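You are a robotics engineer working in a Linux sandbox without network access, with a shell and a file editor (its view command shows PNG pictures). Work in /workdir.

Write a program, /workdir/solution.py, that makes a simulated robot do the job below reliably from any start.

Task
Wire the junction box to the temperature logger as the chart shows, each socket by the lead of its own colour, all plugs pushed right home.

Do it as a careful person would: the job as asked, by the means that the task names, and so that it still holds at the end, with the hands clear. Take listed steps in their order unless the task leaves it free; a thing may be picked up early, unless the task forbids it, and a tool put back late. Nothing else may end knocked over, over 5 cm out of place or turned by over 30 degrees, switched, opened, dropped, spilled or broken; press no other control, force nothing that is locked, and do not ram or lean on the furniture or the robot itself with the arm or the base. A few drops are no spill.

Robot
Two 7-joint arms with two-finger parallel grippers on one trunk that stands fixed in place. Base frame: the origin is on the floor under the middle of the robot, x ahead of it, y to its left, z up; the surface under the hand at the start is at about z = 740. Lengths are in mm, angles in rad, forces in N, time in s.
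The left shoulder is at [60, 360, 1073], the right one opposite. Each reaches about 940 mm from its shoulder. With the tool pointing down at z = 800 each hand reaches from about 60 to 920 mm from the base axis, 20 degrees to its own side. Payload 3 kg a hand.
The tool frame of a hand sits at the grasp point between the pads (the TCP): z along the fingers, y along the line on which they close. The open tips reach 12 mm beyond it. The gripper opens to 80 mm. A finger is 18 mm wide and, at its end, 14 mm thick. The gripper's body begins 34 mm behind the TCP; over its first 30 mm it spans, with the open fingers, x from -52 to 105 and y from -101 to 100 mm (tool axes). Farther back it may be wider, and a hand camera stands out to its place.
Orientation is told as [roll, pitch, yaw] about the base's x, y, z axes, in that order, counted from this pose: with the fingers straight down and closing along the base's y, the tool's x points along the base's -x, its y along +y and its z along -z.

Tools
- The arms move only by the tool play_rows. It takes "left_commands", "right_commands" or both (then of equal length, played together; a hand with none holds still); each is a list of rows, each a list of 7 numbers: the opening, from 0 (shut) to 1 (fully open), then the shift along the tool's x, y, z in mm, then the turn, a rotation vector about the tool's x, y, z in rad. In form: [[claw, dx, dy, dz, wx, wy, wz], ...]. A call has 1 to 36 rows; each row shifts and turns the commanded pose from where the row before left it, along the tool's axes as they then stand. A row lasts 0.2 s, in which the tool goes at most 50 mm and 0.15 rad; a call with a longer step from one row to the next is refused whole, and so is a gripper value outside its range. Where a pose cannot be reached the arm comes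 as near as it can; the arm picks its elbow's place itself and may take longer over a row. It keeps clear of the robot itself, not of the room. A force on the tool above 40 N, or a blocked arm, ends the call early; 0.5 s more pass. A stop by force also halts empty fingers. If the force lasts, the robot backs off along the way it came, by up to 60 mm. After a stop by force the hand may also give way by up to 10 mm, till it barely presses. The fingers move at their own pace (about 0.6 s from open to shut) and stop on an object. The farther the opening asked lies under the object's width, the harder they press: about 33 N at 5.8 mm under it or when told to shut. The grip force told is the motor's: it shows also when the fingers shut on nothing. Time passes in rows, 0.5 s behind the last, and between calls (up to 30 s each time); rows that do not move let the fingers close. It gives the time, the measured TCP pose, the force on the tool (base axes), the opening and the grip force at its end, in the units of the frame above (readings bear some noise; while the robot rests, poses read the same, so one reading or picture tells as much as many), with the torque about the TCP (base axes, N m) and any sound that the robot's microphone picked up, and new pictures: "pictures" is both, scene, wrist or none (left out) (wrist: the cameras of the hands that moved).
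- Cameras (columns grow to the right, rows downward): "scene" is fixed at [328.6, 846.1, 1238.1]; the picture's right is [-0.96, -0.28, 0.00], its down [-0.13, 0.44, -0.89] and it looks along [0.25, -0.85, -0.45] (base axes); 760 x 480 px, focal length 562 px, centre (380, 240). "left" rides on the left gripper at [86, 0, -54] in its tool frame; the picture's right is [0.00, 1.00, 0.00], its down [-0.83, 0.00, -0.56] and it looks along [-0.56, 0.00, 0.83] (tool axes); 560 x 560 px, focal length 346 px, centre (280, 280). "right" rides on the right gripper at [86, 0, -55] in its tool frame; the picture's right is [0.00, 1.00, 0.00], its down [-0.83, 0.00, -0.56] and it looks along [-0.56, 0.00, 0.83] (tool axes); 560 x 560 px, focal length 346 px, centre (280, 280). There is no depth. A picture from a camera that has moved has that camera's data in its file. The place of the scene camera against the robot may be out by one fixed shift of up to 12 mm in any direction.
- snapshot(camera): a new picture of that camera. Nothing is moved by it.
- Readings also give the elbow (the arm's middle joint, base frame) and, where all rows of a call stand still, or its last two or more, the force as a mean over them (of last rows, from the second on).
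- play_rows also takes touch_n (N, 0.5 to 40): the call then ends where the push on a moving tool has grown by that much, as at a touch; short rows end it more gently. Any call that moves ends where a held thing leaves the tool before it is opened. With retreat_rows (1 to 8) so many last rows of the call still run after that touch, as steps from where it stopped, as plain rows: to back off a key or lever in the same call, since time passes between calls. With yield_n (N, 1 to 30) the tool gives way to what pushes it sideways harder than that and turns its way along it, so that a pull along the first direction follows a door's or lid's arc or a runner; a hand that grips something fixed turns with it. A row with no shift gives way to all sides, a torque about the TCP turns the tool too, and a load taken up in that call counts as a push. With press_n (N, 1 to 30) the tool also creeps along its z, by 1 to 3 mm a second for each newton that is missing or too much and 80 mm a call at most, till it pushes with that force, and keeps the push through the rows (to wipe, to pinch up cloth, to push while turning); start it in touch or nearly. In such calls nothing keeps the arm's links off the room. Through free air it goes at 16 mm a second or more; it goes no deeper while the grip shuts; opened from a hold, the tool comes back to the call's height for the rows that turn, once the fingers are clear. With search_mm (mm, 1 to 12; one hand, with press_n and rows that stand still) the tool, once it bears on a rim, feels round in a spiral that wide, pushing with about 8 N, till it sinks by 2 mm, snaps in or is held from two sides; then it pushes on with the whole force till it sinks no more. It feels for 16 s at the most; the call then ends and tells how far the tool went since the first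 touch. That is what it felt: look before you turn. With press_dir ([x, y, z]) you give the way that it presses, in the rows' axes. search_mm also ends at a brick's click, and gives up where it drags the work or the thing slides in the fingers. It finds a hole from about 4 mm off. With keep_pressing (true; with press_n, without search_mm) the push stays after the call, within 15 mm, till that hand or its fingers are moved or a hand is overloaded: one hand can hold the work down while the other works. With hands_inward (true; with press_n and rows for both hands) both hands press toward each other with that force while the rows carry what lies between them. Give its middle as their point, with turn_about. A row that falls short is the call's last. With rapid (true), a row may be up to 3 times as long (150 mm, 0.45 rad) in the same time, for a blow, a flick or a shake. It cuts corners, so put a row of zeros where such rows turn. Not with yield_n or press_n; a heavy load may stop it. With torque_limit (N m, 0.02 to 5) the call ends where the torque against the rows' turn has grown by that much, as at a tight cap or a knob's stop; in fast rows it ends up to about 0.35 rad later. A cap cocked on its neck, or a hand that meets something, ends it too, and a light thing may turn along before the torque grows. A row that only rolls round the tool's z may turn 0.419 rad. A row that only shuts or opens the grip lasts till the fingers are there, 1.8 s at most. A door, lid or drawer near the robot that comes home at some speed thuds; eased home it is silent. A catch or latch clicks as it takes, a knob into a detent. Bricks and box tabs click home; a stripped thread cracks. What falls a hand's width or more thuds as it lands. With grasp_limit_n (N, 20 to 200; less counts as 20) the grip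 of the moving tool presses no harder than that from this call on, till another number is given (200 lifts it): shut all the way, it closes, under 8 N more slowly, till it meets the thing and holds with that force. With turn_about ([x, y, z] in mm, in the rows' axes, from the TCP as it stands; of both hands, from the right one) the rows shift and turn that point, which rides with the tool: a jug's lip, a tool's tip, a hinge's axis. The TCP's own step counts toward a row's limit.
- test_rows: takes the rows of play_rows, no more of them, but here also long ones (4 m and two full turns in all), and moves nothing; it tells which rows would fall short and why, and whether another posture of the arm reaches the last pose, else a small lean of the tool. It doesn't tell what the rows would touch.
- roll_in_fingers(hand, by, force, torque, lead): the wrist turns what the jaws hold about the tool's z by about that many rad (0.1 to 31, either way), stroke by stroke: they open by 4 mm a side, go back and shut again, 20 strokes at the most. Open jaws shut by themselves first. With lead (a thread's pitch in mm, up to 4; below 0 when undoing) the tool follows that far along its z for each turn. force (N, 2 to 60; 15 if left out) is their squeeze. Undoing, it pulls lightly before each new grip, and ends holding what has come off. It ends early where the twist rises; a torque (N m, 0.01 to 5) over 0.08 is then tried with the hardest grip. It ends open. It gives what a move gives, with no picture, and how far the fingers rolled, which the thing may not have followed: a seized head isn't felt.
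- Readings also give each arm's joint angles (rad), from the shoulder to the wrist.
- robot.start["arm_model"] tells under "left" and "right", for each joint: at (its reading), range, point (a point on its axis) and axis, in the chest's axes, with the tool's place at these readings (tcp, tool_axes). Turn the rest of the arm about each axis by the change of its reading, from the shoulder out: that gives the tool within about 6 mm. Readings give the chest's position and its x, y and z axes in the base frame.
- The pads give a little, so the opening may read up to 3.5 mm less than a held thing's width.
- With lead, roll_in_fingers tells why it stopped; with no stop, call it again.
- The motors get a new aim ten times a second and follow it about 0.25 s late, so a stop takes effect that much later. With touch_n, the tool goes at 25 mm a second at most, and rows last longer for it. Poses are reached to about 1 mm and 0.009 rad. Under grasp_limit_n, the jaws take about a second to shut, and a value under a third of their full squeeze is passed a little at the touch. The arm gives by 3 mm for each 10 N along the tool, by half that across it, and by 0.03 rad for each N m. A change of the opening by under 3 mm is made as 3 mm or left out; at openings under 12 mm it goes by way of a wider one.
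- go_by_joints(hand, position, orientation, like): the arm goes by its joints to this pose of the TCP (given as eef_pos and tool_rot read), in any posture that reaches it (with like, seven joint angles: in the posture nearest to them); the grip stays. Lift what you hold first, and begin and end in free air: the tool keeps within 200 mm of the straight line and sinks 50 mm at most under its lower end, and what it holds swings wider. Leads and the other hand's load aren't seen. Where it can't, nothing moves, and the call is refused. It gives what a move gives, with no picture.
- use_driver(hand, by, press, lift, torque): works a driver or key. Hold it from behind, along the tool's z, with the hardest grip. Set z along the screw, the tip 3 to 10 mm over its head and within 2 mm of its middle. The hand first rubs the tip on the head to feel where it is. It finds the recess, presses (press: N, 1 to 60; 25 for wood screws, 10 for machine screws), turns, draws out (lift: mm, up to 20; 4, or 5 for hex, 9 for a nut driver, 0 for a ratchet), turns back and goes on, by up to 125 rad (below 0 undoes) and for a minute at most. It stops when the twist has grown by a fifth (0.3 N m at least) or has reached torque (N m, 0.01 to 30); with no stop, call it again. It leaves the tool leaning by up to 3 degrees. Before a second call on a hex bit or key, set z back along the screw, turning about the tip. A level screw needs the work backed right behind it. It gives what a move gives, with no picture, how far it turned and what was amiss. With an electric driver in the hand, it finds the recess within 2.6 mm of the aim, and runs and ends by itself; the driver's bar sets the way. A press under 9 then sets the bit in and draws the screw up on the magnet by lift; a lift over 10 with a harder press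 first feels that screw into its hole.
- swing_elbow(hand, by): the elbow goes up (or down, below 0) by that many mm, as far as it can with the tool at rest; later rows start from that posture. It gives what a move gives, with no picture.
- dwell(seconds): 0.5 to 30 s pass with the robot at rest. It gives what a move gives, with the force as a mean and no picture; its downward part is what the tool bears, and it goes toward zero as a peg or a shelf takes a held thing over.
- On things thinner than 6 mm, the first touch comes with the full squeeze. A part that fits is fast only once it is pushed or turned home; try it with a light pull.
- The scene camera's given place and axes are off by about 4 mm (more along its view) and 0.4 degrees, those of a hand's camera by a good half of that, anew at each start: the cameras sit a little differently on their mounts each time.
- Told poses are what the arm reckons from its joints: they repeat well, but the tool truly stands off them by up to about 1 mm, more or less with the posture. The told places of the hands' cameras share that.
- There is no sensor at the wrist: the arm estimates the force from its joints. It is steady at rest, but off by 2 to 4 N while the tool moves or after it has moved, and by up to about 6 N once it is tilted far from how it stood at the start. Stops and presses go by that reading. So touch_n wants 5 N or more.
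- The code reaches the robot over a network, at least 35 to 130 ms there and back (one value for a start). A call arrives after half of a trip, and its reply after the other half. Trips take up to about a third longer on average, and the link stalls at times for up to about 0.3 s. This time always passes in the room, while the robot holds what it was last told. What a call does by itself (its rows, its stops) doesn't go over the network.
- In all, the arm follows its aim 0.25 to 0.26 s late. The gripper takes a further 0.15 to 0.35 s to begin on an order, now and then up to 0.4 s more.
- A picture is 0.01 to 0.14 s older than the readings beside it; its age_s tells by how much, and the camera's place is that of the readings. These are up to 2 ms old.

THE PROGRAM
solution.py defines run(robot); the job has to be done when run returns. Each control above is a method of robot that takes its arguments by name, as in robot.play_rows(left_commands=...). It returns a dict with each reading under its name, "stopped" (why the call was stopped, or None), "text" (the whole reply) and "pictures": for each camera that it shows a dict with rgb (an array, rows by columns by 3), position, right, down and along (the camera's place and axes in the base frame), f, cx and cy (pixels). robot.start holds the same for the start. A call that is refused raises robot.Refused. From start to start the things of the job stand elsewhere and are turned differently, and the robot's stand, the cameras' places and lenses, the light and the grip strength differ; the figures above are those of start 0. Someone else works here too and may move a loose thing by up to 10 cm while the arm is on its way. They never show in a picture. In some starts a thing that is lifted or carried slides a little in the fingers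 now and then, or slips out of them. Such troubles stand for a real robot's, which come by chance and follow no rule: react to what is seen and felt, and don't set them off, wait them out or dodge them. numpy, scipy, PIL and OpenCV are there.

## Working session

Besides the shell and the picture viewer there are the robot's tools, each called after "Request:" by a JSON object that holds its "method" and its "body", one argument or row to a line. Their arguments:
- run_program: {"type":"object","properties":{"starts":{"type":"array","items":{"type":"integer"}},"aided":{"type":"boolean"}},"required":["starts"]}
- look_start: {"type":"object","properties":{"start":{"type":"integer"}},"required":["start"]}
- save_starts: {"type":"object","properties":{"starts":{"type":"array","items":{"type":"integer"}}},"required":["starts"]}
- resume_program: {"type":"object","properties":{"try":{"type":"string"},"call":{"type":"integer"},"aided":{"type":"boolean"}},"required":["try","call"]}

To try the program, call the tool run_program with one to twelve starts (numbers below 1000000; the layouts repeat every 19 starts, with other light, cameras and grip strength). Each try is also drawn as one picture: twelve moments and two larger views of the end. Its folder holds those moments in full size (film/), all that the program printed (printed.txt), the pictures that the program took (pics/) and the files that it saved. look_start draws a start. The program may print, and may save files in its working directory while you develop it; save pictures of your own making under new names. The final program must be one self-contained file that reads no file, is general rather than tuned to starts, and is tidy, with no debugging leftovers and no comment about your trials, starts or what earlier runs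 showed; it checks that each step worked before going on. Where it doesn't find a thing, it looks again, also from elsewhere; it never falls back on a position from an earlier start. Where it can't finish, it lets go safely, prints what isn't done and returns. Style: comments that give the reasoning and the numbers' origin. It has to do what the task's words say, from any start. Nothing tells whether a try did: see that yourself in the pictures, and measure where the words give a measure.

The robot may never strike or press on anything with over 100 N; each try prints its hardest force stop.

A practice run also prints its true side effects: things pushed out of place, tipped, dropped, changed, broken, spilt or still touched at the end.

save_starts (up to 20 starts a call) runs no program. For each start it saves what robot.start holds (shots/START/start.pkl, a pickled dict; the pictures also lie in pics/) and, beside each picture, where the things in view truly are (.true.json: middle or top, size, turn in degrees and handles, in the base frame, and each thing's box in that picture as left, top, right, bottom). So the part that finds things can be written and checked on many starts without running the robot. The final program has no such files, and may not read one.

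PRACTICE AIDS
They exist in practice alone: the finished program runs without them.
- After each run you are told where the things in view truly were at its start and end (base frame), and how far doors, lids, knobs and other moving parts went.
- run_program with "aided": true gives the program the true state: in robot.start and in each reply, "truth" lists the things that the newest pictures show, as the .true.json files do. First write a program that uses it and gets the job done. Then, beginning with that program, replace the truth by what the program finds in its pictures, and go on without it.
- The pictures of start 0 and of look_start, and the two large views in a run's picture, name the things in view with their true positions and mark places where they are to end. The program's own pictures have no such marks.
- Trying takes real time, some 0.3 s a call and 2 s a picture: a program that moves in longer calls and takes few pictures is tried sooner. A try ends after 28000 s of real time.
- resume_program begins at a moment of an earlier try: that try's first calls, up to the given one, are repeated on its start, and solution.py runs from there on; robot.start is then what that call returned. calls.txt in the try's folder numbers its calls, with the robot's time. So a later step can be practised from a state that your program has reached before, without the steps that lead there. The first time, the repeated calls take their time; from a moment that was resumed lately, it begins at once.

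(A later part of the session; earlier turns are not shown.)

```bash
cd /workdir; ls; cat build.py; wc -l src/*
```

```text
build.py
e1.py
e2.py
e3.py
e4.py
e5.py
faults.py
lg.py
lib0.py
lib1.py
mont.py
pics
pk.py
preset.py
pushes.py
runs
shots
show.png
show.py
show2.png
slidetest.py
solution.py
solution_dev009.py
src
src_v1
src_v2
start0
t1.py
t10.py
t11.pkl
t11.py
t12.py
t2.py
t3.py
t4.py
t5.py
t6.py
t7.py
t8.pkl
t8.py
t9.py
tk.py
v
vis0.py
import sys,re
src=''.join(open(f'/workdir/src/{n}.py').read() for n in ('a_head','b_vis','c_sock','d_hand','e_job'))
if len(sys.argv)>1 and sys.argv[1]=='final':
    src=''.join(l for l in src.splitlines(True) if not l.rstrip().endswith('# dbg'))
else:
    src+=open('/workdir/src/z_dev.py').read()
    for extra in sys.argv[1:]: src+=open(extra).read()
open('/workdir/solution.py','w').write(src)
compile(src,'s','exec');print(len(src.splitlines()),'lines')
   80 src/a_head.py
  226 src/b_vis.py
  258 src/c_sock.py
  141 src/d_hand.py
  588 src/e_job.py
   32 src/z_dev.py
 1325 total
```

```bash
cd /workdir; cat src/a_head.py src/b_vis.py
```

```text
"""Wire the junction box to the temperature logger as the chart shows.

The hands' cameras find the two rows of sockets, read the chart and find the plugs.
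Each plug is gripped by its sides, lined up with its socket from pictures that show
both at once, pushed in till it snaps, and checked in a picture afterwards.

Lengths are in mm, forces in N and angles in degrees, all in the base frame.
"""
from collections import namedtuple
from itertools import product

import cv2
import numpy as np
from scipy.optimize import least_squares, linear_sum_assignment
from scipy.spatial.transform import Rotation

# ---- The kit, as measured in close pictures and by touch ----
MAT_Z = 750.0                        # top of the mat on which everything lies
BOX_TOP = MAT_Z + 58
SOCKET_Z = MAT_Z + 25
PITCH = 55.0                         # from one socket to the next
HOLES = ((5.55, 2.6), (-5.55, 3.0))  # (place to the left, radius) of a socket's holes
RING = 0.45                          # width of the pale ring round a hole
CHANNELS = 6
# A plug's frame sits in the middle of its label: x toward the pins, z out of the label.
LABEL = 8.0                          # half the side of the square label
NOSE, FLANK, THICK = 16.75, 12.5, 13.0   # body: half length, half width, thickness
PIN = 15.0                           # the pins stand out in front of the body
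DEPTH = 13.5                         # and go this far into a socket
RELIEF = 10.0                        # the black sleeve behind it
LEAD = 550.0                         # cord between the two sleeves
LYING_Z = MAT_Z + THICK              # height of the label on the mat
SEATED_Z = SOCKET_Z + 7.5            # and in a socket
# Hue from, hue to and least saturation, once the mat is balanced to grey. Bright light
# makes pink paler and bluer. The fifth lead is black.
HUES = {'green': (100, 170, 0.22), 'pink': (298, 368, 0.16),
        'orange': (10, 48, 0.22), 'purple': (240, 298, 0.22)}
COLOURS = (*HUES, 'black')
# The letters K, N, S, E and J on their labels, as pen strokes through (y, x) in a plug's frame.
LETTERS = {'green': ((-4, -5), (-4, 5), (-4, 2), (3.5, -5), (-1, -1), (4, 5)),
           'pink': ((-4, 5), (-4, -5), (4, 5), (4, -5)),
           'orange': ((3.5, -3.5), (0, -5), (-3.5, -3), (-2, -1), (2.5, 1), (3.5, 3), (0, 5), (-4, 3)),
           'purple': ((4, -5), (-3.5, -5), (-3.5, 0), (3.5, 0), (-3.5, 0), (-3.5, 5), (4, 5)),
           'black': ((-0.5, -5), (2, -5), (2, 3), (-0.5, 5), (-3.5, 3))}

UP = np.array([0.0, 0.0, 1.0])


def turn(axis, degrees):
    return Rotation.from_euler(axis, degrees, degrees=True).as_matrix()


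def heading(yaw):
    return np.array([np.cos(np.radians(yaw)), np.sin(np.radians(yaw)), 0.0])


def wrap(degrees):
    return (degrees + 180) % 360 - 180


def apart(a, b):
    """Distance between two points as seen from above."""
    return float(np.hypot(a[0] - b[0], a[1] - b[1]))


def at_height(point, z):
    return np.array([point[0], point[1], z], float)


def lattice(xs, ys, zs):
    return np.stack(np.meshgrid(xs, ys, zs, indexing='ij'), -1).reshape(-1, 3).astype(float)


def peaks(score, floor, spacing):
    """Indices of the local maxima above floor, best first."""
    top = cv2.dilate(score, np.ones((spacing, spacing), np.uint8))
    found = np.argwhere((score >= top) & (score > floor))
    return sorted(map(tuple, found), key=lambda index: -score[index])


# ---------------------------------------------------------------- pictures

class Picture:
    """One picture with its camera, balanced so that the usual grey in it is (1, 1, 1)."""

    def __init__(self, shot, shift=0.0):
        self.eye = np.array(shot['position'], float) + shift
        self.axes = np.array([shot['right'], shot['down'], shot['along']], float)
        self.f = shot['f']
        self.centre = np.array([shot['cx'], shot['cy']]) - 0.5   # pixel centres are whole
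        rgb = shot['rgb'].astype(np.float32) + 4                 # keeps logarithms tame
        some = rgb[::4, ::4].reshape(-1, 3)
        grey = some[some.min(1) > 0.7 * some.max(1)]
        cast = np.median(grey / grey[:, 1:2], axis=0)
        self.rgb = (rgb / (cast * np.median(grey[:, 1]))).astype(np.float32)
        # Labels are white on colour, so they stand out best in the weakest channel;
        # holes are black on colour, so they do in the strongest.
        self.pale, self.bright = self.rgb.min(2), self.rgb.max(2)

    def pixel(self, points):
        local = (np.asarray(points, float) - self.eye) @ self.axes.T
        return self.centre + self.f * local[..., :2] / np.maximum(local[..., 2:], 1e-3)

    def ray(self, pixels):
        flat = (np.asarray(pixels, float) - self.centre) / self.f
        return flat @ self.axes[:2] + self.axes[2]

    def slide(self, point, z):
        """The point at height z that looks as if it were at the given one."""
        return self.eye + (point - self.eye) * (z - self.eye[2]) / (point[2] - self.eye[2])

    def shows(self, points, margin=3):
        pixels = self.pixel(points)
        size = np.array(self.pale.shape[::-1])
        return np.all((pixels >= margin) & (pixels < size - margin), axis=-1)

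    def sample(self, image, points):
        """Values of image where a 2-D array of points appears."""
        return read_at(image, self.pixel(points))

    def ground(self, z, around=None, half=(200, 360)):
        """A level 1 mm grid at height z; by default round the middle of the view."""
        if around is None:
            around = self.slide(self.eye + self.axes[2], z)
        xs, ys = (np.arange(-h, h + 1) + c for h, c in zip(half, around))
        return lattice(xs, ys, [z]).reshape(len(xs), len(ys), 3)


def read_at(image, pixels):
    pixels = np.clip(pixels, -1e4, 1e4).astype(np.float32)
    return cv2.remap(image, pixels[..., 0], pixels[..., 1], cv2.INTER_LINEAR,
                     borderMode=cv2.BORDER_REPLICATE)


def colour_masks(rgb, dark):
    """Where each lead's colour shows. Black is what is dull and no brighter than dark."""
    hsv = cv2.cvtColor(np.ascontiguousarray(rgb, np.float32), cv2.COLOR_RGB2HSV)
    masks = {name: (hsv[..., 1] > vivid) & ((hsv[..., 0] - low) % 360 < high - low)
             for name, (low, high, vivid) in HUES.items()}
    masks['black'] = (hsv[..., 2] < dark) & (hsv[..., 1] < 0.3)
    return masks


def main_colour(rgb, dark):
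    """The colour of most of these pixels, or None."""
    shares = {name: mask.mean() for name, mask in colour_masks(rgb, dark).items()}
    name = max(shares, key=shares.get)
    return name if shares[name] > 0.6 else None


# ---------------------------------------------------------------- plugs

class Plug(namedtuple('Plug', 'colour place axes')):
    @property
    def yaw(self):
        return float(np.degrees(np.arctan2(self.axes[1, 0], self.axes[0, 0])))

    def point(self, local):
        return self.place + np.asarray(local, float) @ self.axes.T

    @property
    def tail(self):
        return self.point([-NOSE - RELIEF, 0, -THICK / 2])

    def covers(self, points, margin):
        """Which points lie over the plug, from its sleeve to its pins."""
        along, beside = ((points - self.place) @ turn('z', self.yaw)).T[:2]
        return ((along > -NOSE - RELIEF - margin) & (along < NOSE + PIN + margin)
                & (np.abs(beside) < FLANK + margin))


def fit_label(picture, place, axes, loose_mm, loose_deg):
    """Fit the label's four edges. The guess counts as far as the two looseness figures say.

    Returns the label's place and axes and the share of its rim that was found.
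    """
    sides = np.array([[1, 0, 0], [0, 1, 0], [-1, 0, 0], [0, -1, 0]], float)
    steps = np.linspace(-0.8, 0.8, 11) * LABEL
    outward = np.repeat(sides, len(steps), axis=0)
    along = np.cross(UP, outward)
    rim = LABEL * outward + np.tile(steps, 4)[:, None] * along
    loose = np.r_[np.broadcast_to(loose_mm, 3), np.radians(np.broadcast_to(loose_deg, 3))]

    def pose(change):
        return place + change[:3], axes @ Rotation.from_rotvec(change[3:]).as_matrix()

    def pixels(change, local):
        origin, frame = pose(change)
        return picture.pixel(origin + local @ frame.T)

    light = picture.pale ** 2.2      # the lens blurs light, not picture values
    change = np.zeros(6)
    for reach_mm in (2.5, 1.5, 0.8):
        start = pixels(change, rim)
        tangent = pixels(change, rim + along) - start
        normal = tangent[:, ::-1] * [1, -1] / np.linalg.norm(tangent, axis=1)[:, None]
        per_mm = np.sum((pixels(change, rim + outward) - start) * normal, axis=1)
        normal *= np.sign(per_mm)[:, None]
        reach = max(1.5, reach_mm * np.abs(per_mm).mean())
        offsets = np.arange(-reach, reach + 0.01, 0.25)
        line = start[:, None] + offsets[None, :, None] * normal[:, None]
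        inner, outer = (read_at(light, line + side * normal[:, None]) for side in (-1, 1))
        fall = np.maximum(inner - outer, 0)
        # The letter has edges of the same sense; the label's is the outermost strong one.
        strong = fall >= 0.6 * fall.max(1, keepdims=True)
        crest = strong[:, 1:-1] & (fall[:, 1:-1] >= fall[:, :-2]) & (fall[:, 1:-1] > fall[:, 2:])
        last = len(offsets) - 2 - np.argmax(crest[:, ::-1], axis=1)
        each = np.arange(len(rim))
        near = np.abs(offsets[None] - offsets[last][:, None]) <= 1.5
        weight = near * np.maximum(fall - 0.7 * fall[each, last][:, None], 0) + 1e-9
        edge = start + (weight @ offsets / weight.sum(1))[:, None] * normal
        seen = crest.any(1) & (fall[each, last] > 0.2 * inner[each, last])

        def misses(trial):
            return np.sum((pixels(trial, rim) - edge) * normal, axis=1)

        # An edge point is good to about 0.3 px.
        change = least_squares(lambda trial: np.r_[seen * misses(trial) / 0.3, trial / loose],
                               change, loss='soft_l1', x_scale=[1, 1, 1, 0.05, 0.05, 0.05]).x
    return (*pose(change), float(np.mean(seen & (np.abs(misses(change)) < 0.8))))


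def body_colour(picture, place, axes):
    """The colour that frames a label, and the brightness of the label's white."""
    face = place + lattice(np.arange(-7, 8), np.arange(-7, 8), [0]) @ axes.T
    white = np.percentile(picture.sample(picture.bright, face[None]), 85)
    frame = lattice(np.arange(-11, 12), np.arange(-11, 12), [0])
    frame = place + frame[np.abs(frame).max(1) >= 10] @ axes.T
    # The black body is about a quarter as bright as its label, the mat over a half.
    return main_colour(picture.sample(picture.rgb, frame[None]), 0.42 * white), white


def letter_match(picture, plug):
    """How well the label shows its letter the right way up, from -1 to 1."""
    steps = np.arange(-26, 27) / 4
    stroke = np.rint(np.array(LETTERS[plug.colour]) * 4 + 26).astype(np.int32)
    ink = cv2.blur(cv2.polylines(np.zeros((53, 53)), [stroke], False, 1, 8), (7, 7))
    seen = picture.sample(picture.bright, plug.point(lattice(steps, steps, [0])).reshape(53, 53, 3))
    return float(-np.corrcoef(ink.ravel(), seen.ravel())[0, 1])


def outline_match(picture, plug, white):
    """How well body, sleeve and the start of the cord cover their colours, from -1 up."""
    parts = ((plug.colour, (-NOSE - RELIEF - 7, -NOSE - RELIEF), 1.5, (-8, -5)),
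             (plug.colour, (-NOSE, NOSE), FLANK, (-THICK, 0)),
             ('black', (-NOSE - RELIEF, -NOSE), 3.3, (-9.8, -3.2)),
             (None, (-LABEL - 1, LABEL + 1), LABEL + 1, (0, 0)))
    hulls = [picture.pixel(plug.point(lattice(xs, (-half, half), zs))) for _, xs, half, zs in parts]
    low = np.clip(np.vstack(hulls).min(0), 0, np.array(picture.pale.shape[::-1]) - 2).astype(int)
    high = np.maximum(np.vstack(hulls).max(0).astype(int), low) + 2
    masks = colour_masks(picture.rgb[low[1]:high[1], low[0]:high[0]], 0.36 * white)
    drawn = np.zeros(masks['black'].shape, np.uint8)
    for index, hull in enumerate(hulls):
        cv2.fillConvexPoly(drawn, cv2.convexHull(np.rint(hull - low).astype(np.int32)), index + 1)
    # The small parts tell front from back, so they weigh as much as the body.
    shares = [2 * masks[part[0]][drawn == index + 1].mean() - 1 if np.any(drawn == index + 1) else 0
              for index, part in enumerate(parts[:3])]
    return float(np.dot(shares, (0.2, 0.5, 0.3)))


def find_plugs(picture, z, around=None, half=(200, 360)):
    """Plugs whose labels face up at about height z."""
    ground = picture.ground(z, around, half)
    pale = np.log(picture.sample(picture.pale ** 2 / picture.bright, ground))   # colour counts as dark
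    pale = cv2.morphologyEx(pale, cv2.MORPH_CLOSE, np.ones((3, 3), np.uint8))   # fills the letter
    x, y = np.mgrid[-14:15, -14:15]
    angles = range(0, 90, 10)
    scores = []
    for angle in angles:
        steps = []
        for side in range(4):
            out = heading(angle + 90 * side)
            depth, beside = x * out[0] + y * out[1], np.abs(y * out[0] - x * out[1]) < 7
            inner = beside & (depth > 3) & (depth < 7.4)
            outer = beside & (depth > 8.8) & (depth < 12)
            steps.append(cv2.filter2D(pale, -1, inner / inner.sum() - outer / outer.sum()))
        # A cord may cross one side, so the weakest side counts for less than the next.
        steps = np.sort(steps, axis=0)
        scores.append(0.4 * steps[0] + 0.6 * steps[1])
    scores = np.array(scores) * picture.shows(ground, 12)
    plugs = []
    for index in peaks(scores.max(0), 0.2, 21)[:35]:     # pink gives the least, 0.3 to 0.6
        axes = turn('z', angles[scores[:, index[0], index[1]].argmax()])
        if body_colour(picture, ground[index], axes)[0] is None:
            continue
        place, axes, found = fit_label(picture, ground[index], axes, 10, (5, 5, 15))
        colour, white = body_colour(picture, place, axes)
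        if colour is None or found < 0.6:
            continue
        ways = [Plug(colour, place, axes @ turn('z', 90 * k)) for k in range(4)]
        # N and S look the same either way up; the outline settles that.
        matches = [letter_match(picture, way) + 0.5 * outline_match(picture, way, white) for way in ways]
        plug = ways[int(np.argmax(matches))]
        if letter_match(picture, plug) > 0.55:       # a clear label gives 0.9, other print 0.3
            plugs.append(plug)
            DBG.append((colour, place, found, float(scores.max(0)[index]), np.sort(matches)[::-1]))  # dbg
    return plugs
DBG = []  # dbg


def clutter(picture, ground, ignored):
    """1 where a grid shows a lead not of the ignored colour, or bare table, or nothing."""
    rgb = picture.sample(picture.rgb, ground)
    mat = cv2.morphologyEx(cv2.medianBlur(rgb.max(2), 5), cv2.MORPH_CLOSE, np.ones((45, 45), np.uint8))
    busy = np.any([mask for name, mask in colour_masks(rgb, 0.55 * mat).items() if name != ignored], axis=0)
    return (busy | ~picture.shows(ground)).astype(np.float32)
```

```bash
cd /workdir; cat src/c_sock.py src/d_hand.py
```

```text
# ---------------------------------------------------------------- sockets

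# What is seen at a socket's place: a free socket of this colour ('white' on the logger),
# or a plug of this colour that would be right home if the socket were there.
Sighting = namedtuple('Sighting', 'place colour plugged')


def find_sockets(picture):
    """Free sockets that face the robot, from a picture of a whole box."""
    ground = picture.ground(SOCKET_Z)
    bright = np.log(picture.bright)

    def levels(spots):
        return np.array([picture.sample(bright, ground + [0, y, z]) for y, z in spots])

    # The plate is 36 x 22. Its holes hardly show on the black one, which is told from the box.
    holes = levels([(y, 0) for y, _ in HOLES])
    plate = levels([(0, 0), (12, 0), (-12, 0), (6, 6.5), (-6, 6.5), (6, -6.5), (-6, -6.5)])
    rim = levels([(15, 0), (-15, 0), (0, 7.5), (0, -7.5)])
    around = levels([(21.5, 0), (-21.5, 0), (10, -15), (-10, -15), (21.5, 13), (-21.5, 13)])
    holed = np.minimum(plate.min(0) - holes.max(0), 0.6) + 0.2 * (plate.mean(0) - holes.mean(0))
    black = around.min(0) - np.maximum(plate.max(0), rim.max(0))
    visible = picture.shows(ground, 25)
    sightings = []
    for score, floor in ((holed, 0.15), (black, 0.2)):
        for index in peaks((score * visible).astype(np.float32), floor, 15)[:30]:
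            near = tuple(slice(max(i - 4, 0), i + 5) for i in index)
            weight = np.maximum(score[near] - 0.6 * score[index], 0)
            place = np.tensordot(weight, ground[near], 2) / weight.sum()
            paint = picture.sample(picture.rgb, place + lattice([0], (-14, -12, 12, 14), (-5, 0, 5))[None])
            colour = main_colour(paint, 0.75 * np.exp(around.min(0)[index])) or 'white'
            if (colour == 'black') == (score is black):
                sightings.append(Sighting(place, colour, False))
    return sightings


def find_holes(picture, socket, yaw):
    """The pixels of a socket's two holes in a close picture, or None.

    The socket may be 7 mm off the guess. A hole and its ring may be darker or paler than
    the plate, so each is found as the spot where the two shapes explain most of the picture.
    """
    step = 0.2
    sideways, upward = np.arange(-90, 91) * step, np.arange(-65, 66) * step
    left = heading(yaw + 90)
    points = socket + sideways[None, :, None] * left + upward[:, None, None] * UP
    patch = np.log(picture.sample(picture.bright, points)).astype(float)
    u, v = np.mgrid[-25:26, -25:26] * step
    out = np.hypot(u, v)
    explained, shares = [], []
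    for side, radius in HOLES:
        window = out < radius + 1.8
        shapes = [np.ones_like(u), u, v] + [np.tanh((r - out) / 0.45) for r in (radius, radius + RING)]
        kernels = np.zeros((5, *u.shape))
        kernels[:, window] = np.linalg.qr(np.array(shapes)[:, window].T)[0].T
        parts = np.array([cv2.filter2D(patch, -1, kernel) ** 2 for kernel in kernels])
        spread = cv2.filter2D(patch ** 2, -1, window.astype(float)) - parts[:3].sum(0)
        shift = -round(side / step)
        explained.append(np.roll(parts[3:].sum(0), shift, axis=1))
        shares.append(explained[-1] / np.roll(spread + 1e-3, shift, axis=1))
    both = np.minimum(*(cv2.dilate(share, np.ones((3, 3))) for share in shares))
    both *= (np.abs(upward) < 7)[:, None] & (np.abs(sideways) < 7)[None]
    row, column = np.unravel_index(both.argmax(), both.shape)
    DBG.append(both.max())  # dbg
    if both.max() < 0.45:
        return None
    centres = []
    for (side, _), energy in zip(HOLES, explained):
        near = energy[row - 4:row + 5, column - 4:column + 5]
        i, j = np.add(np.unravel_index(near.argmax(), near.shape), (row - 4, column - 4))
        up, along = (0.5 * (a - c) / min(a - 2 * b + c, -1e-9)     # top of a parabola
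                     for a, b, c in (energy[i - 1:i + 2, j], energy[i, j - 1:j + 2]))
        centres.append(points[i, j] + step * ((round(side / step) + along) * left + up * UP))
    return picture.pixel(centres)


def place_socket(picture, guess, yaw):
    """A socket's middle from a close picture, or None. The holes' spacing tells how far it is."""
    seen = find_holes(picture, guess, yaw)
    if seen is None:
        return None
    holes = np.array([side * heading(yaw + 90) for side, _ in HOLES])

    def misses(place):      # holes are found to about 0.15 px; the guess is good to about 3 mm
        return np.r_[(picture.pixel(place + holes) - seen).ravel() / 0.15, (place - guess) / 3]

    return least_squares(misses, guess).x


class Row:
    """The sockets of one box, counted from the robot's left."""

    def __init__(self, name, colours):
        self.name = name
        self.colours = list(colours)      # None stands for a colour that is not yet known
        self.first = None
        self.yaw = 0.0                    # the way a plug goes in
        self.plugs = {}                   # index: (colour, how far it stands out)
        self.picture = None               # the last one that showed the row

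    def socket(self, index):
        return self.first - index * PITCH * heading(self.yaw + 90)

    @property
    def middle(self):
        return self.socket((len(self.colours) - 1) / 2)

    def standoff(self, points):
        """How far points lie in front of the box's face."""
        return (self.first - points) @ heading(self.yaw)

    def covers(self, points, margin):
        """Which points lie over the box. It is 90 deep and ends 40 beyond the last socket."""
        beside = np.abs((points - self.middle) @ heading(self.yaw + 90))
        half = PITCH * (len(self.colours) - 1) / 2 + 40
        return (beside < half + margin) & (np.abs(self.standoff(points) + 45) < 45 + margin)

    def suits(self, index, sighting):
        if sighting.plugged:
            return self.first is not None
        if self.colours[index] is None:
            return sighting.colour != 'white'
        return sighting.colour == self.colours[index]

    def chain(self, sightings, start, end):
        """A sighting for each socket of a row between these two points, or None."""
        step = (end - start) / (len(self.colours) - 1)
        across = np.cross(UP, step / np.linalg.norm(step))
        chain = []
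        for index in range(len(self.colours)):
            fitting = []
            for sighting in sightings:
                offset = sighting.place - start - index * step
                depth = offset @ across
                # A plug that is only partly in stands out by up to the length of its pins.
                if (np.linalg.norm(offset - depth * across) < 3.5 and self.suits(index, sighting)
                        and abs(depth) < (DEPTH + 3 if sighting.plugged else 6)):
                    fitting.append(sighting)
            if not fitting:
                return None
            chain.append(min(fitting, key=lambda sighting: not sighting.plugged))
        return chain

    def update(self, sightings):
        """Place the row anew if every one of its sockets is among the sightings.

        Asking for all of them is what keeps the count right when the box has been moved.
        """
        count = len(self.colours)
        fits = []
        for start in sightings:
            for end in sightings:
                span = start.place - end.place
                length = np.linalg.norm(span)
                # A camera that sits 6 mm off its told height sees the row 3 % off its length.
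                if abs(length / (PITCH * (count - 1)) - 1) > 0.04 or span[1] < 0.8 * length:
                    continue
                chain = self.chain(sightings, start.place, end.place)
                if chain and (None not in self.colours or len({s.colour for s in chain}) == count):
                    fits.append((*self.face(chain), chain))
        if not fits:
            return False
        _, self.first, self.yaw, chain = min(fits, key=lambda fit: fit[0])
        self.colours = [known or seen.colour for known, seen in zip(self.colours, chain)]
        self.plugs = {index: (seen.colour, float(self.standoff(seen.place)))
                      for index, seen in enumerate(chain) if seen.plugged}
        return True

    def unmoved(self, sightings):
        """Whether all its sockets but one, which a cord may hide, show where they were."""
        return sum(all(apart(seen.place, self.socket(index)) > 5 for seen in sightings)
                   for index in range(len(self.colours))) <= 1

    @staticmethod
    def face(chain):
        """Misfit, first socket and yaw of the straight row through a chain of sightings."""
        places = np.array([sighting.place for sighting in chain])
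        free = np.array([not sighting.plugged for sighting in chain])
        index = np.arange(len(chain))

        def misfit(line):
            first, step = line[:2], line[2:]
            offsets = places[:, :2] - first - index[:, None] * step
            depth = offsets @ [-step[1], step[0]] / np.linalg.norm(step)
            # A plug may stand out but cannot be in too deep, so standing out costs little.
            depth = np.where(free | (depth > 0), depth, 0.7 * np.tanh(depth))
            return np.r_[depth, offsets @ step / np.linalg.norm(step)]

        steps = np.median(np.diff(places[:, :2], axis=0), axis=0)
        fit = least_squares(misfit, np.r_[np.median(places[:, :2] - index[:, None] * steps, axis=0), steps])
        yaw = np.degrees(np.arctan2(fit.x[3], fit.x[2])) + 90
        middle = at_height(fit.x[:2] + index.mean() * fit.x[2:], SOCKET_Z)
        return fit.cost, middle + index.mean() * PITCH * heading(yaw + 90), float(yaw)


# ---------------------------------------------------------------- the chart

def read_chart(picture, behind):
    """Which channel (from 0) each colour's line ends at, or None if the chart isn't clear.

    The chart stands behind the boxes, at about the point given. It has a column of coloured
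    bars; from each a line of its colour runs to the right, to one of the channels' boxes.
    These are level with the bars, CH 1 at the top, and go on one row lower. The hand's
    camera shows it all upside down, its rows level.
    """
    columns, rows = np.meshgrid(*map(np.arange, picture.pale.shape[::-1]))
    rays = picture.ray(np.stack([columns, rows], -1))
    points = picture.eye + rays * ((behind[0] - picture.eye[0]) / np.maximum(rays[..., :1], 0.05))
    sheet = (points[..., 2] > BOX_TOP + 10) & (np.abs(points[..., 1] - behind[1]) < 230)
    if not sheet.any():
        return None
    rgb = picture.rgb / np.percentile(picture.rgb[sheet], 70, axis=0)     # the paper is 1
    masks = colour_masks(rgb, 0.5)

    # Purple and pink are found nowhere else up there; their bars tell where the column is.
    bars = []
    for colour in ('purple', 'pink'):
        solid = cv2.morphologyEx((masks[colour] & sheet).astype(np.uint8), cv2.MORPH_CLOSE, np.ones((1, 15)))
        solid = cv2.morphologyEx(solid, cv2.MORPH_OPEN, np.ones((11, 35)))       # drops the line
        boxes = cv2.connectedComponentsWithStats(solid)[2][1:]
        bars += sorted((box for box in boxes if 3 < box[2] / box[3] < 8), key=lambda box: box[4])[-1:]
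    if not bars:
        return None
    left, top, width, height, _ = np.mean(bars, axis=0)
    if left < 1.2 * width:
        return None
    column = slice(int(left + 0.05 * width), int(left + 0.6 * width))
    near = np.abs(np.arange(len(sheet)) - top - height / 2) < 6 * height
    levels, inks = [], []
    for colour in COLOURS:
        mask = masks[colour][:, column] & near[:, None]
        cover = np.convolve(mask.mean(1), np.ones(int(height) | 1), 'same')
        if cover.max() < 0.45 * height:
            return None
        levels.append(np.flatnonzero(cover > 0.9 * cover.max()).mean())
        mask[np.abs(np.arange(len(sheet)) - levels[-1]) > height / 2] = False
        inks.append(1 - np.median(rgb[:, column][mask], axis=0))
    levels = np.polyval(np.polyfit(range(len(levels)), sorted(levels, reverse=True), 2), range(CHANNELS))
    if not (np.all(np.abs(np.diff(levels) / height + 1.2) < 0.3) and height < levels[-1]):
        return None

    # The lines end 1.2 bar widths from the bars and are level for the last quarter of that.
    # Blur thins a line's ink but keeps its tint, so tints are compared as directions.
    profile = rgb[:, int(left - 1.08 * width):int(left - 0.92 * width)].mean(1)
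    lines = []
    for level in levels:
        band = profile[int(level - height / 2):int(level + height / 2) + 1]
        lines.append(1 - band[band.sum(1).argmin()] / np.median(band, axis=0))
    lines, inks = np.array(lines), np.array(inks)
    strength = np.linalg.norm(lines, axis=1)
    likeness = inks @ lines.T / np.outer(np.linalg.norm(inks, axis=1), np.maximum(strength, 0.15))
    channels = linear_sum_assignment(likeness, maximize=True)[1]
    DBG.append((likeness[range(len(COLOURS)), channels], strength))  # dbg
    if likeness[range(len(COLOURS)), channels].min() < 0.85 or np.delete(strength, channels).max() > 0.12:
        return None
    return {colour: int(channel) for colour, channel in zip(COLOURS, channels)}


# ---------------------------------------------------------------- the arms

# A hand's pose is (x, y, z, yaw, lean, roll). At (0, 0, 0) the fingers point down and the
# camera is on the robot's side; lean tips them forward, roll to the left.
DOWN = np.diag([-1.0, 1.0, -1.0])
OPENING = 32.0          # 3.5 mm of room on each side of a plug
REACH = 712.0           # from shoulder to wrist; the arm is straight at 719
FINGER_TIPS = lattice((-9, 0, 9), np.outer((-1, 1), OPENING / 2 + np.array([0, 7, 14])).ravel(), [12])
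# The underside of the hand in tool axes: body, the block in front of it, camera.
HULL = np.vstack([lattice((-21, -10, 0, 10, 21), np.linspace(-101, 101, 102), [-34]),
                  lattice((-52, -42, -32), (-50, 0, 50), [-45]),
                  lattice(np.linspace(25, 105, 9), (-25, 25), [-34]),
                  FINGER_TIPS])


def tool_axes(pose):
    return turn('ZXY', [pose[3], pose[5], -pose[4]]) @ DOWN


def pose_of(place, axes, near_yaw):
    yaw, roll, back = Rotation.from_matrix(axes @ DOWN).as_euler('ZXY', degrees=True)
    return np.array([*place, near_yaw + wrap(yaw - near_yaw), -back, roll])


def shifted(pose, shift):
    return pose + np.r_[shift, 0, 0, 0]


def lifted(pose, z):
    return shifted(pose, max(z - pose[2], 0) * UP)


class Hand:
    """One arm, moved by absolute poses."""

    def __init__(self, robot, side):
        self.robot, self.side = robot, side
        self.sign = 1 if side == 'left' else -1
        self.shoulder = np.array(robot.start['chest position']) + [60, 360 * self.sign, 0]
        self.rest = np.array([480.0, 480 * self.sign, 950, 0, 0, 0])
        self.opening = 80.0
        self.camera_error = np.zeros(3)     # in tool axes
        self.aim = np.zeros(6)
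        self.read(robot.start)
        self.aim, self.readings = self.pose, 1

    def read(self, reply):
        self.reply = reply
        axes = Rotation.from_euler('xyz', reply[self.side + '_tool_rot']).as_matrix() @ DOWN
        self.pose = pose_of(reply[self.side + '_eef_pos'], axes, self.aim[3])
        self.force = np.array(reply[self.side + '_ft_force'], float)
        self.width = reply[self.side + '_grip_width']

    def stretch(self, pose):
        """From shoulder to wrist. That lies 207 behind the TCP and 88 off the tool's axis."""
        axis = tool_axes(pose)[:, 2]
        arm = pose[:3] - 207 * axis - self.shoulder
        along = arm @ axis
        return float(np.hypot(along, np.sqrt(arm @ arm - along ** 2) - 88))

    def reached(self, pose, spare=0.0):
        """The pose with its yaw counted as the wrist must turn to it, or None if out of reach."""
        arm = pose[:3] - self.shoulder
        bearing = np.degrees(np.arctan2(arm[1], arm[0]))
        # The last joint goes from -209 to 119 degrees, counted outward from the arm's bearing.
        twist = wrap(self.sign * (pose[3] - bearing) + 45)
        if self.stretch(pose) > REACH - spare or abs(twist) > 164 - spare / 3:
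            return None
        return np.r_[pose[:3], bearing + self.sign * (twist - 45), pose[4:]]

    def play(self, rows, **options):
        rows = [[self.opening / 80, *map(float, row)] for row in rows]
        self.read(self.robot.play_rows(**{self.side + '_commands': rows}, **options))
        if self.reply['stopped']:      # a stop sets the robot's aim to where the hand is
            self.aim, self.readings = self.pose, 1
        return not self.reply['stopped']

    def go(self, *poses, step=40.0, free=True, **options):
        """Go straight from pose to pose. Returns False if the move ended early.

        Rows add to the robot's own hidden aim, about which the arm lands with a scatter of
        0.4 mm. So the aim is kept here and trimmed by the mean of the landings in free air.
        """
        rows, last = [], self.aim
        for pose in poses:
            change = pose - last
            count = int(max(1, np.ceil(np.linalg.norm(change[:3]) / step),
                            np.ceil(np.abs(change[3:]).sum() / 7)))      # under 0.15 rad a row
            for k in range(count):
                here, there = last + change * k / count, last + change * (k + 1) / count
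                axes = tool_axes(here)
                rows.append(np.r_[(there - here)[:3] @ axes,
                                  Rotation.from_matrix(axes.T @ tool_axes(there)).as_rotvec()])
            last = pose
        self.aim = np.array(last, float)
        went = all(self.play(rows[k:k + 36], **options) for k in range(0, len(rows), 36))
        miss = self.pose - self.aim
        log_go(self, went, miss, free)  # dbg
        if not (went and free):
            return went
        arrived = np.abs(miss).max() < 4
        self.readings = min(self.readings + 1, 8) if arrived else 1
        self.aim += miss / self.readings
        return arrived

    def travel(self, pose):
        """Go up first and down last, so as to pass 60 mm over the boxes."""
        height = BOX_TOP + 72
        if not self.go(lifted(self.aim, height), lifted(pose, height), pose):
            return self.go(lifted(self.aim, height), lifted(pose, height), pose)
        return True

    def set_opening(self, opening):
        self.opening = opening
        self.play([np.zeros(6)])
        log('   grip', opening, self.width, self.force, 'STOP ' + self.reply['stopped'] if self.reply['stopped'] else '', self.reply.get(self.side + '_mean force'))  # dbg

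    @property
    def holds_plug(self):
        """The pads give a little, so a plug held by its sides reads 24 to 25."""
        return self.opening == 0 and 22.5 < self.width < 26

    def picture(self):
        reply = self.robot.snapshot(camera=self.side)
        log_pic(self, reply)  # dbg
        return Picture(reply['pictures'][self.side], tool_axes(self.pose) @ self.camera_error)

    def in_tool(self, plug):
        axes = tool_axes(self.pose)
        return Plug(plug.colour, (plug.place - self.pose[:3]) @ axes, axes.T @ plug.axes)

    def in_base(self, held):
        axes = tool_axes(self.pose)
        return Plug(held.colour, self.pose[:3] + axes @ held.place, axes @ held.axes)

    def pose_for(self, held, place, yaw):
        """The pose that puts a held plug's label level at this place and yaw."""
        axes = turn('z', yaw) @ held.axes.T
        return pose_of(place - axes @ held.place, axes, yaw)
```

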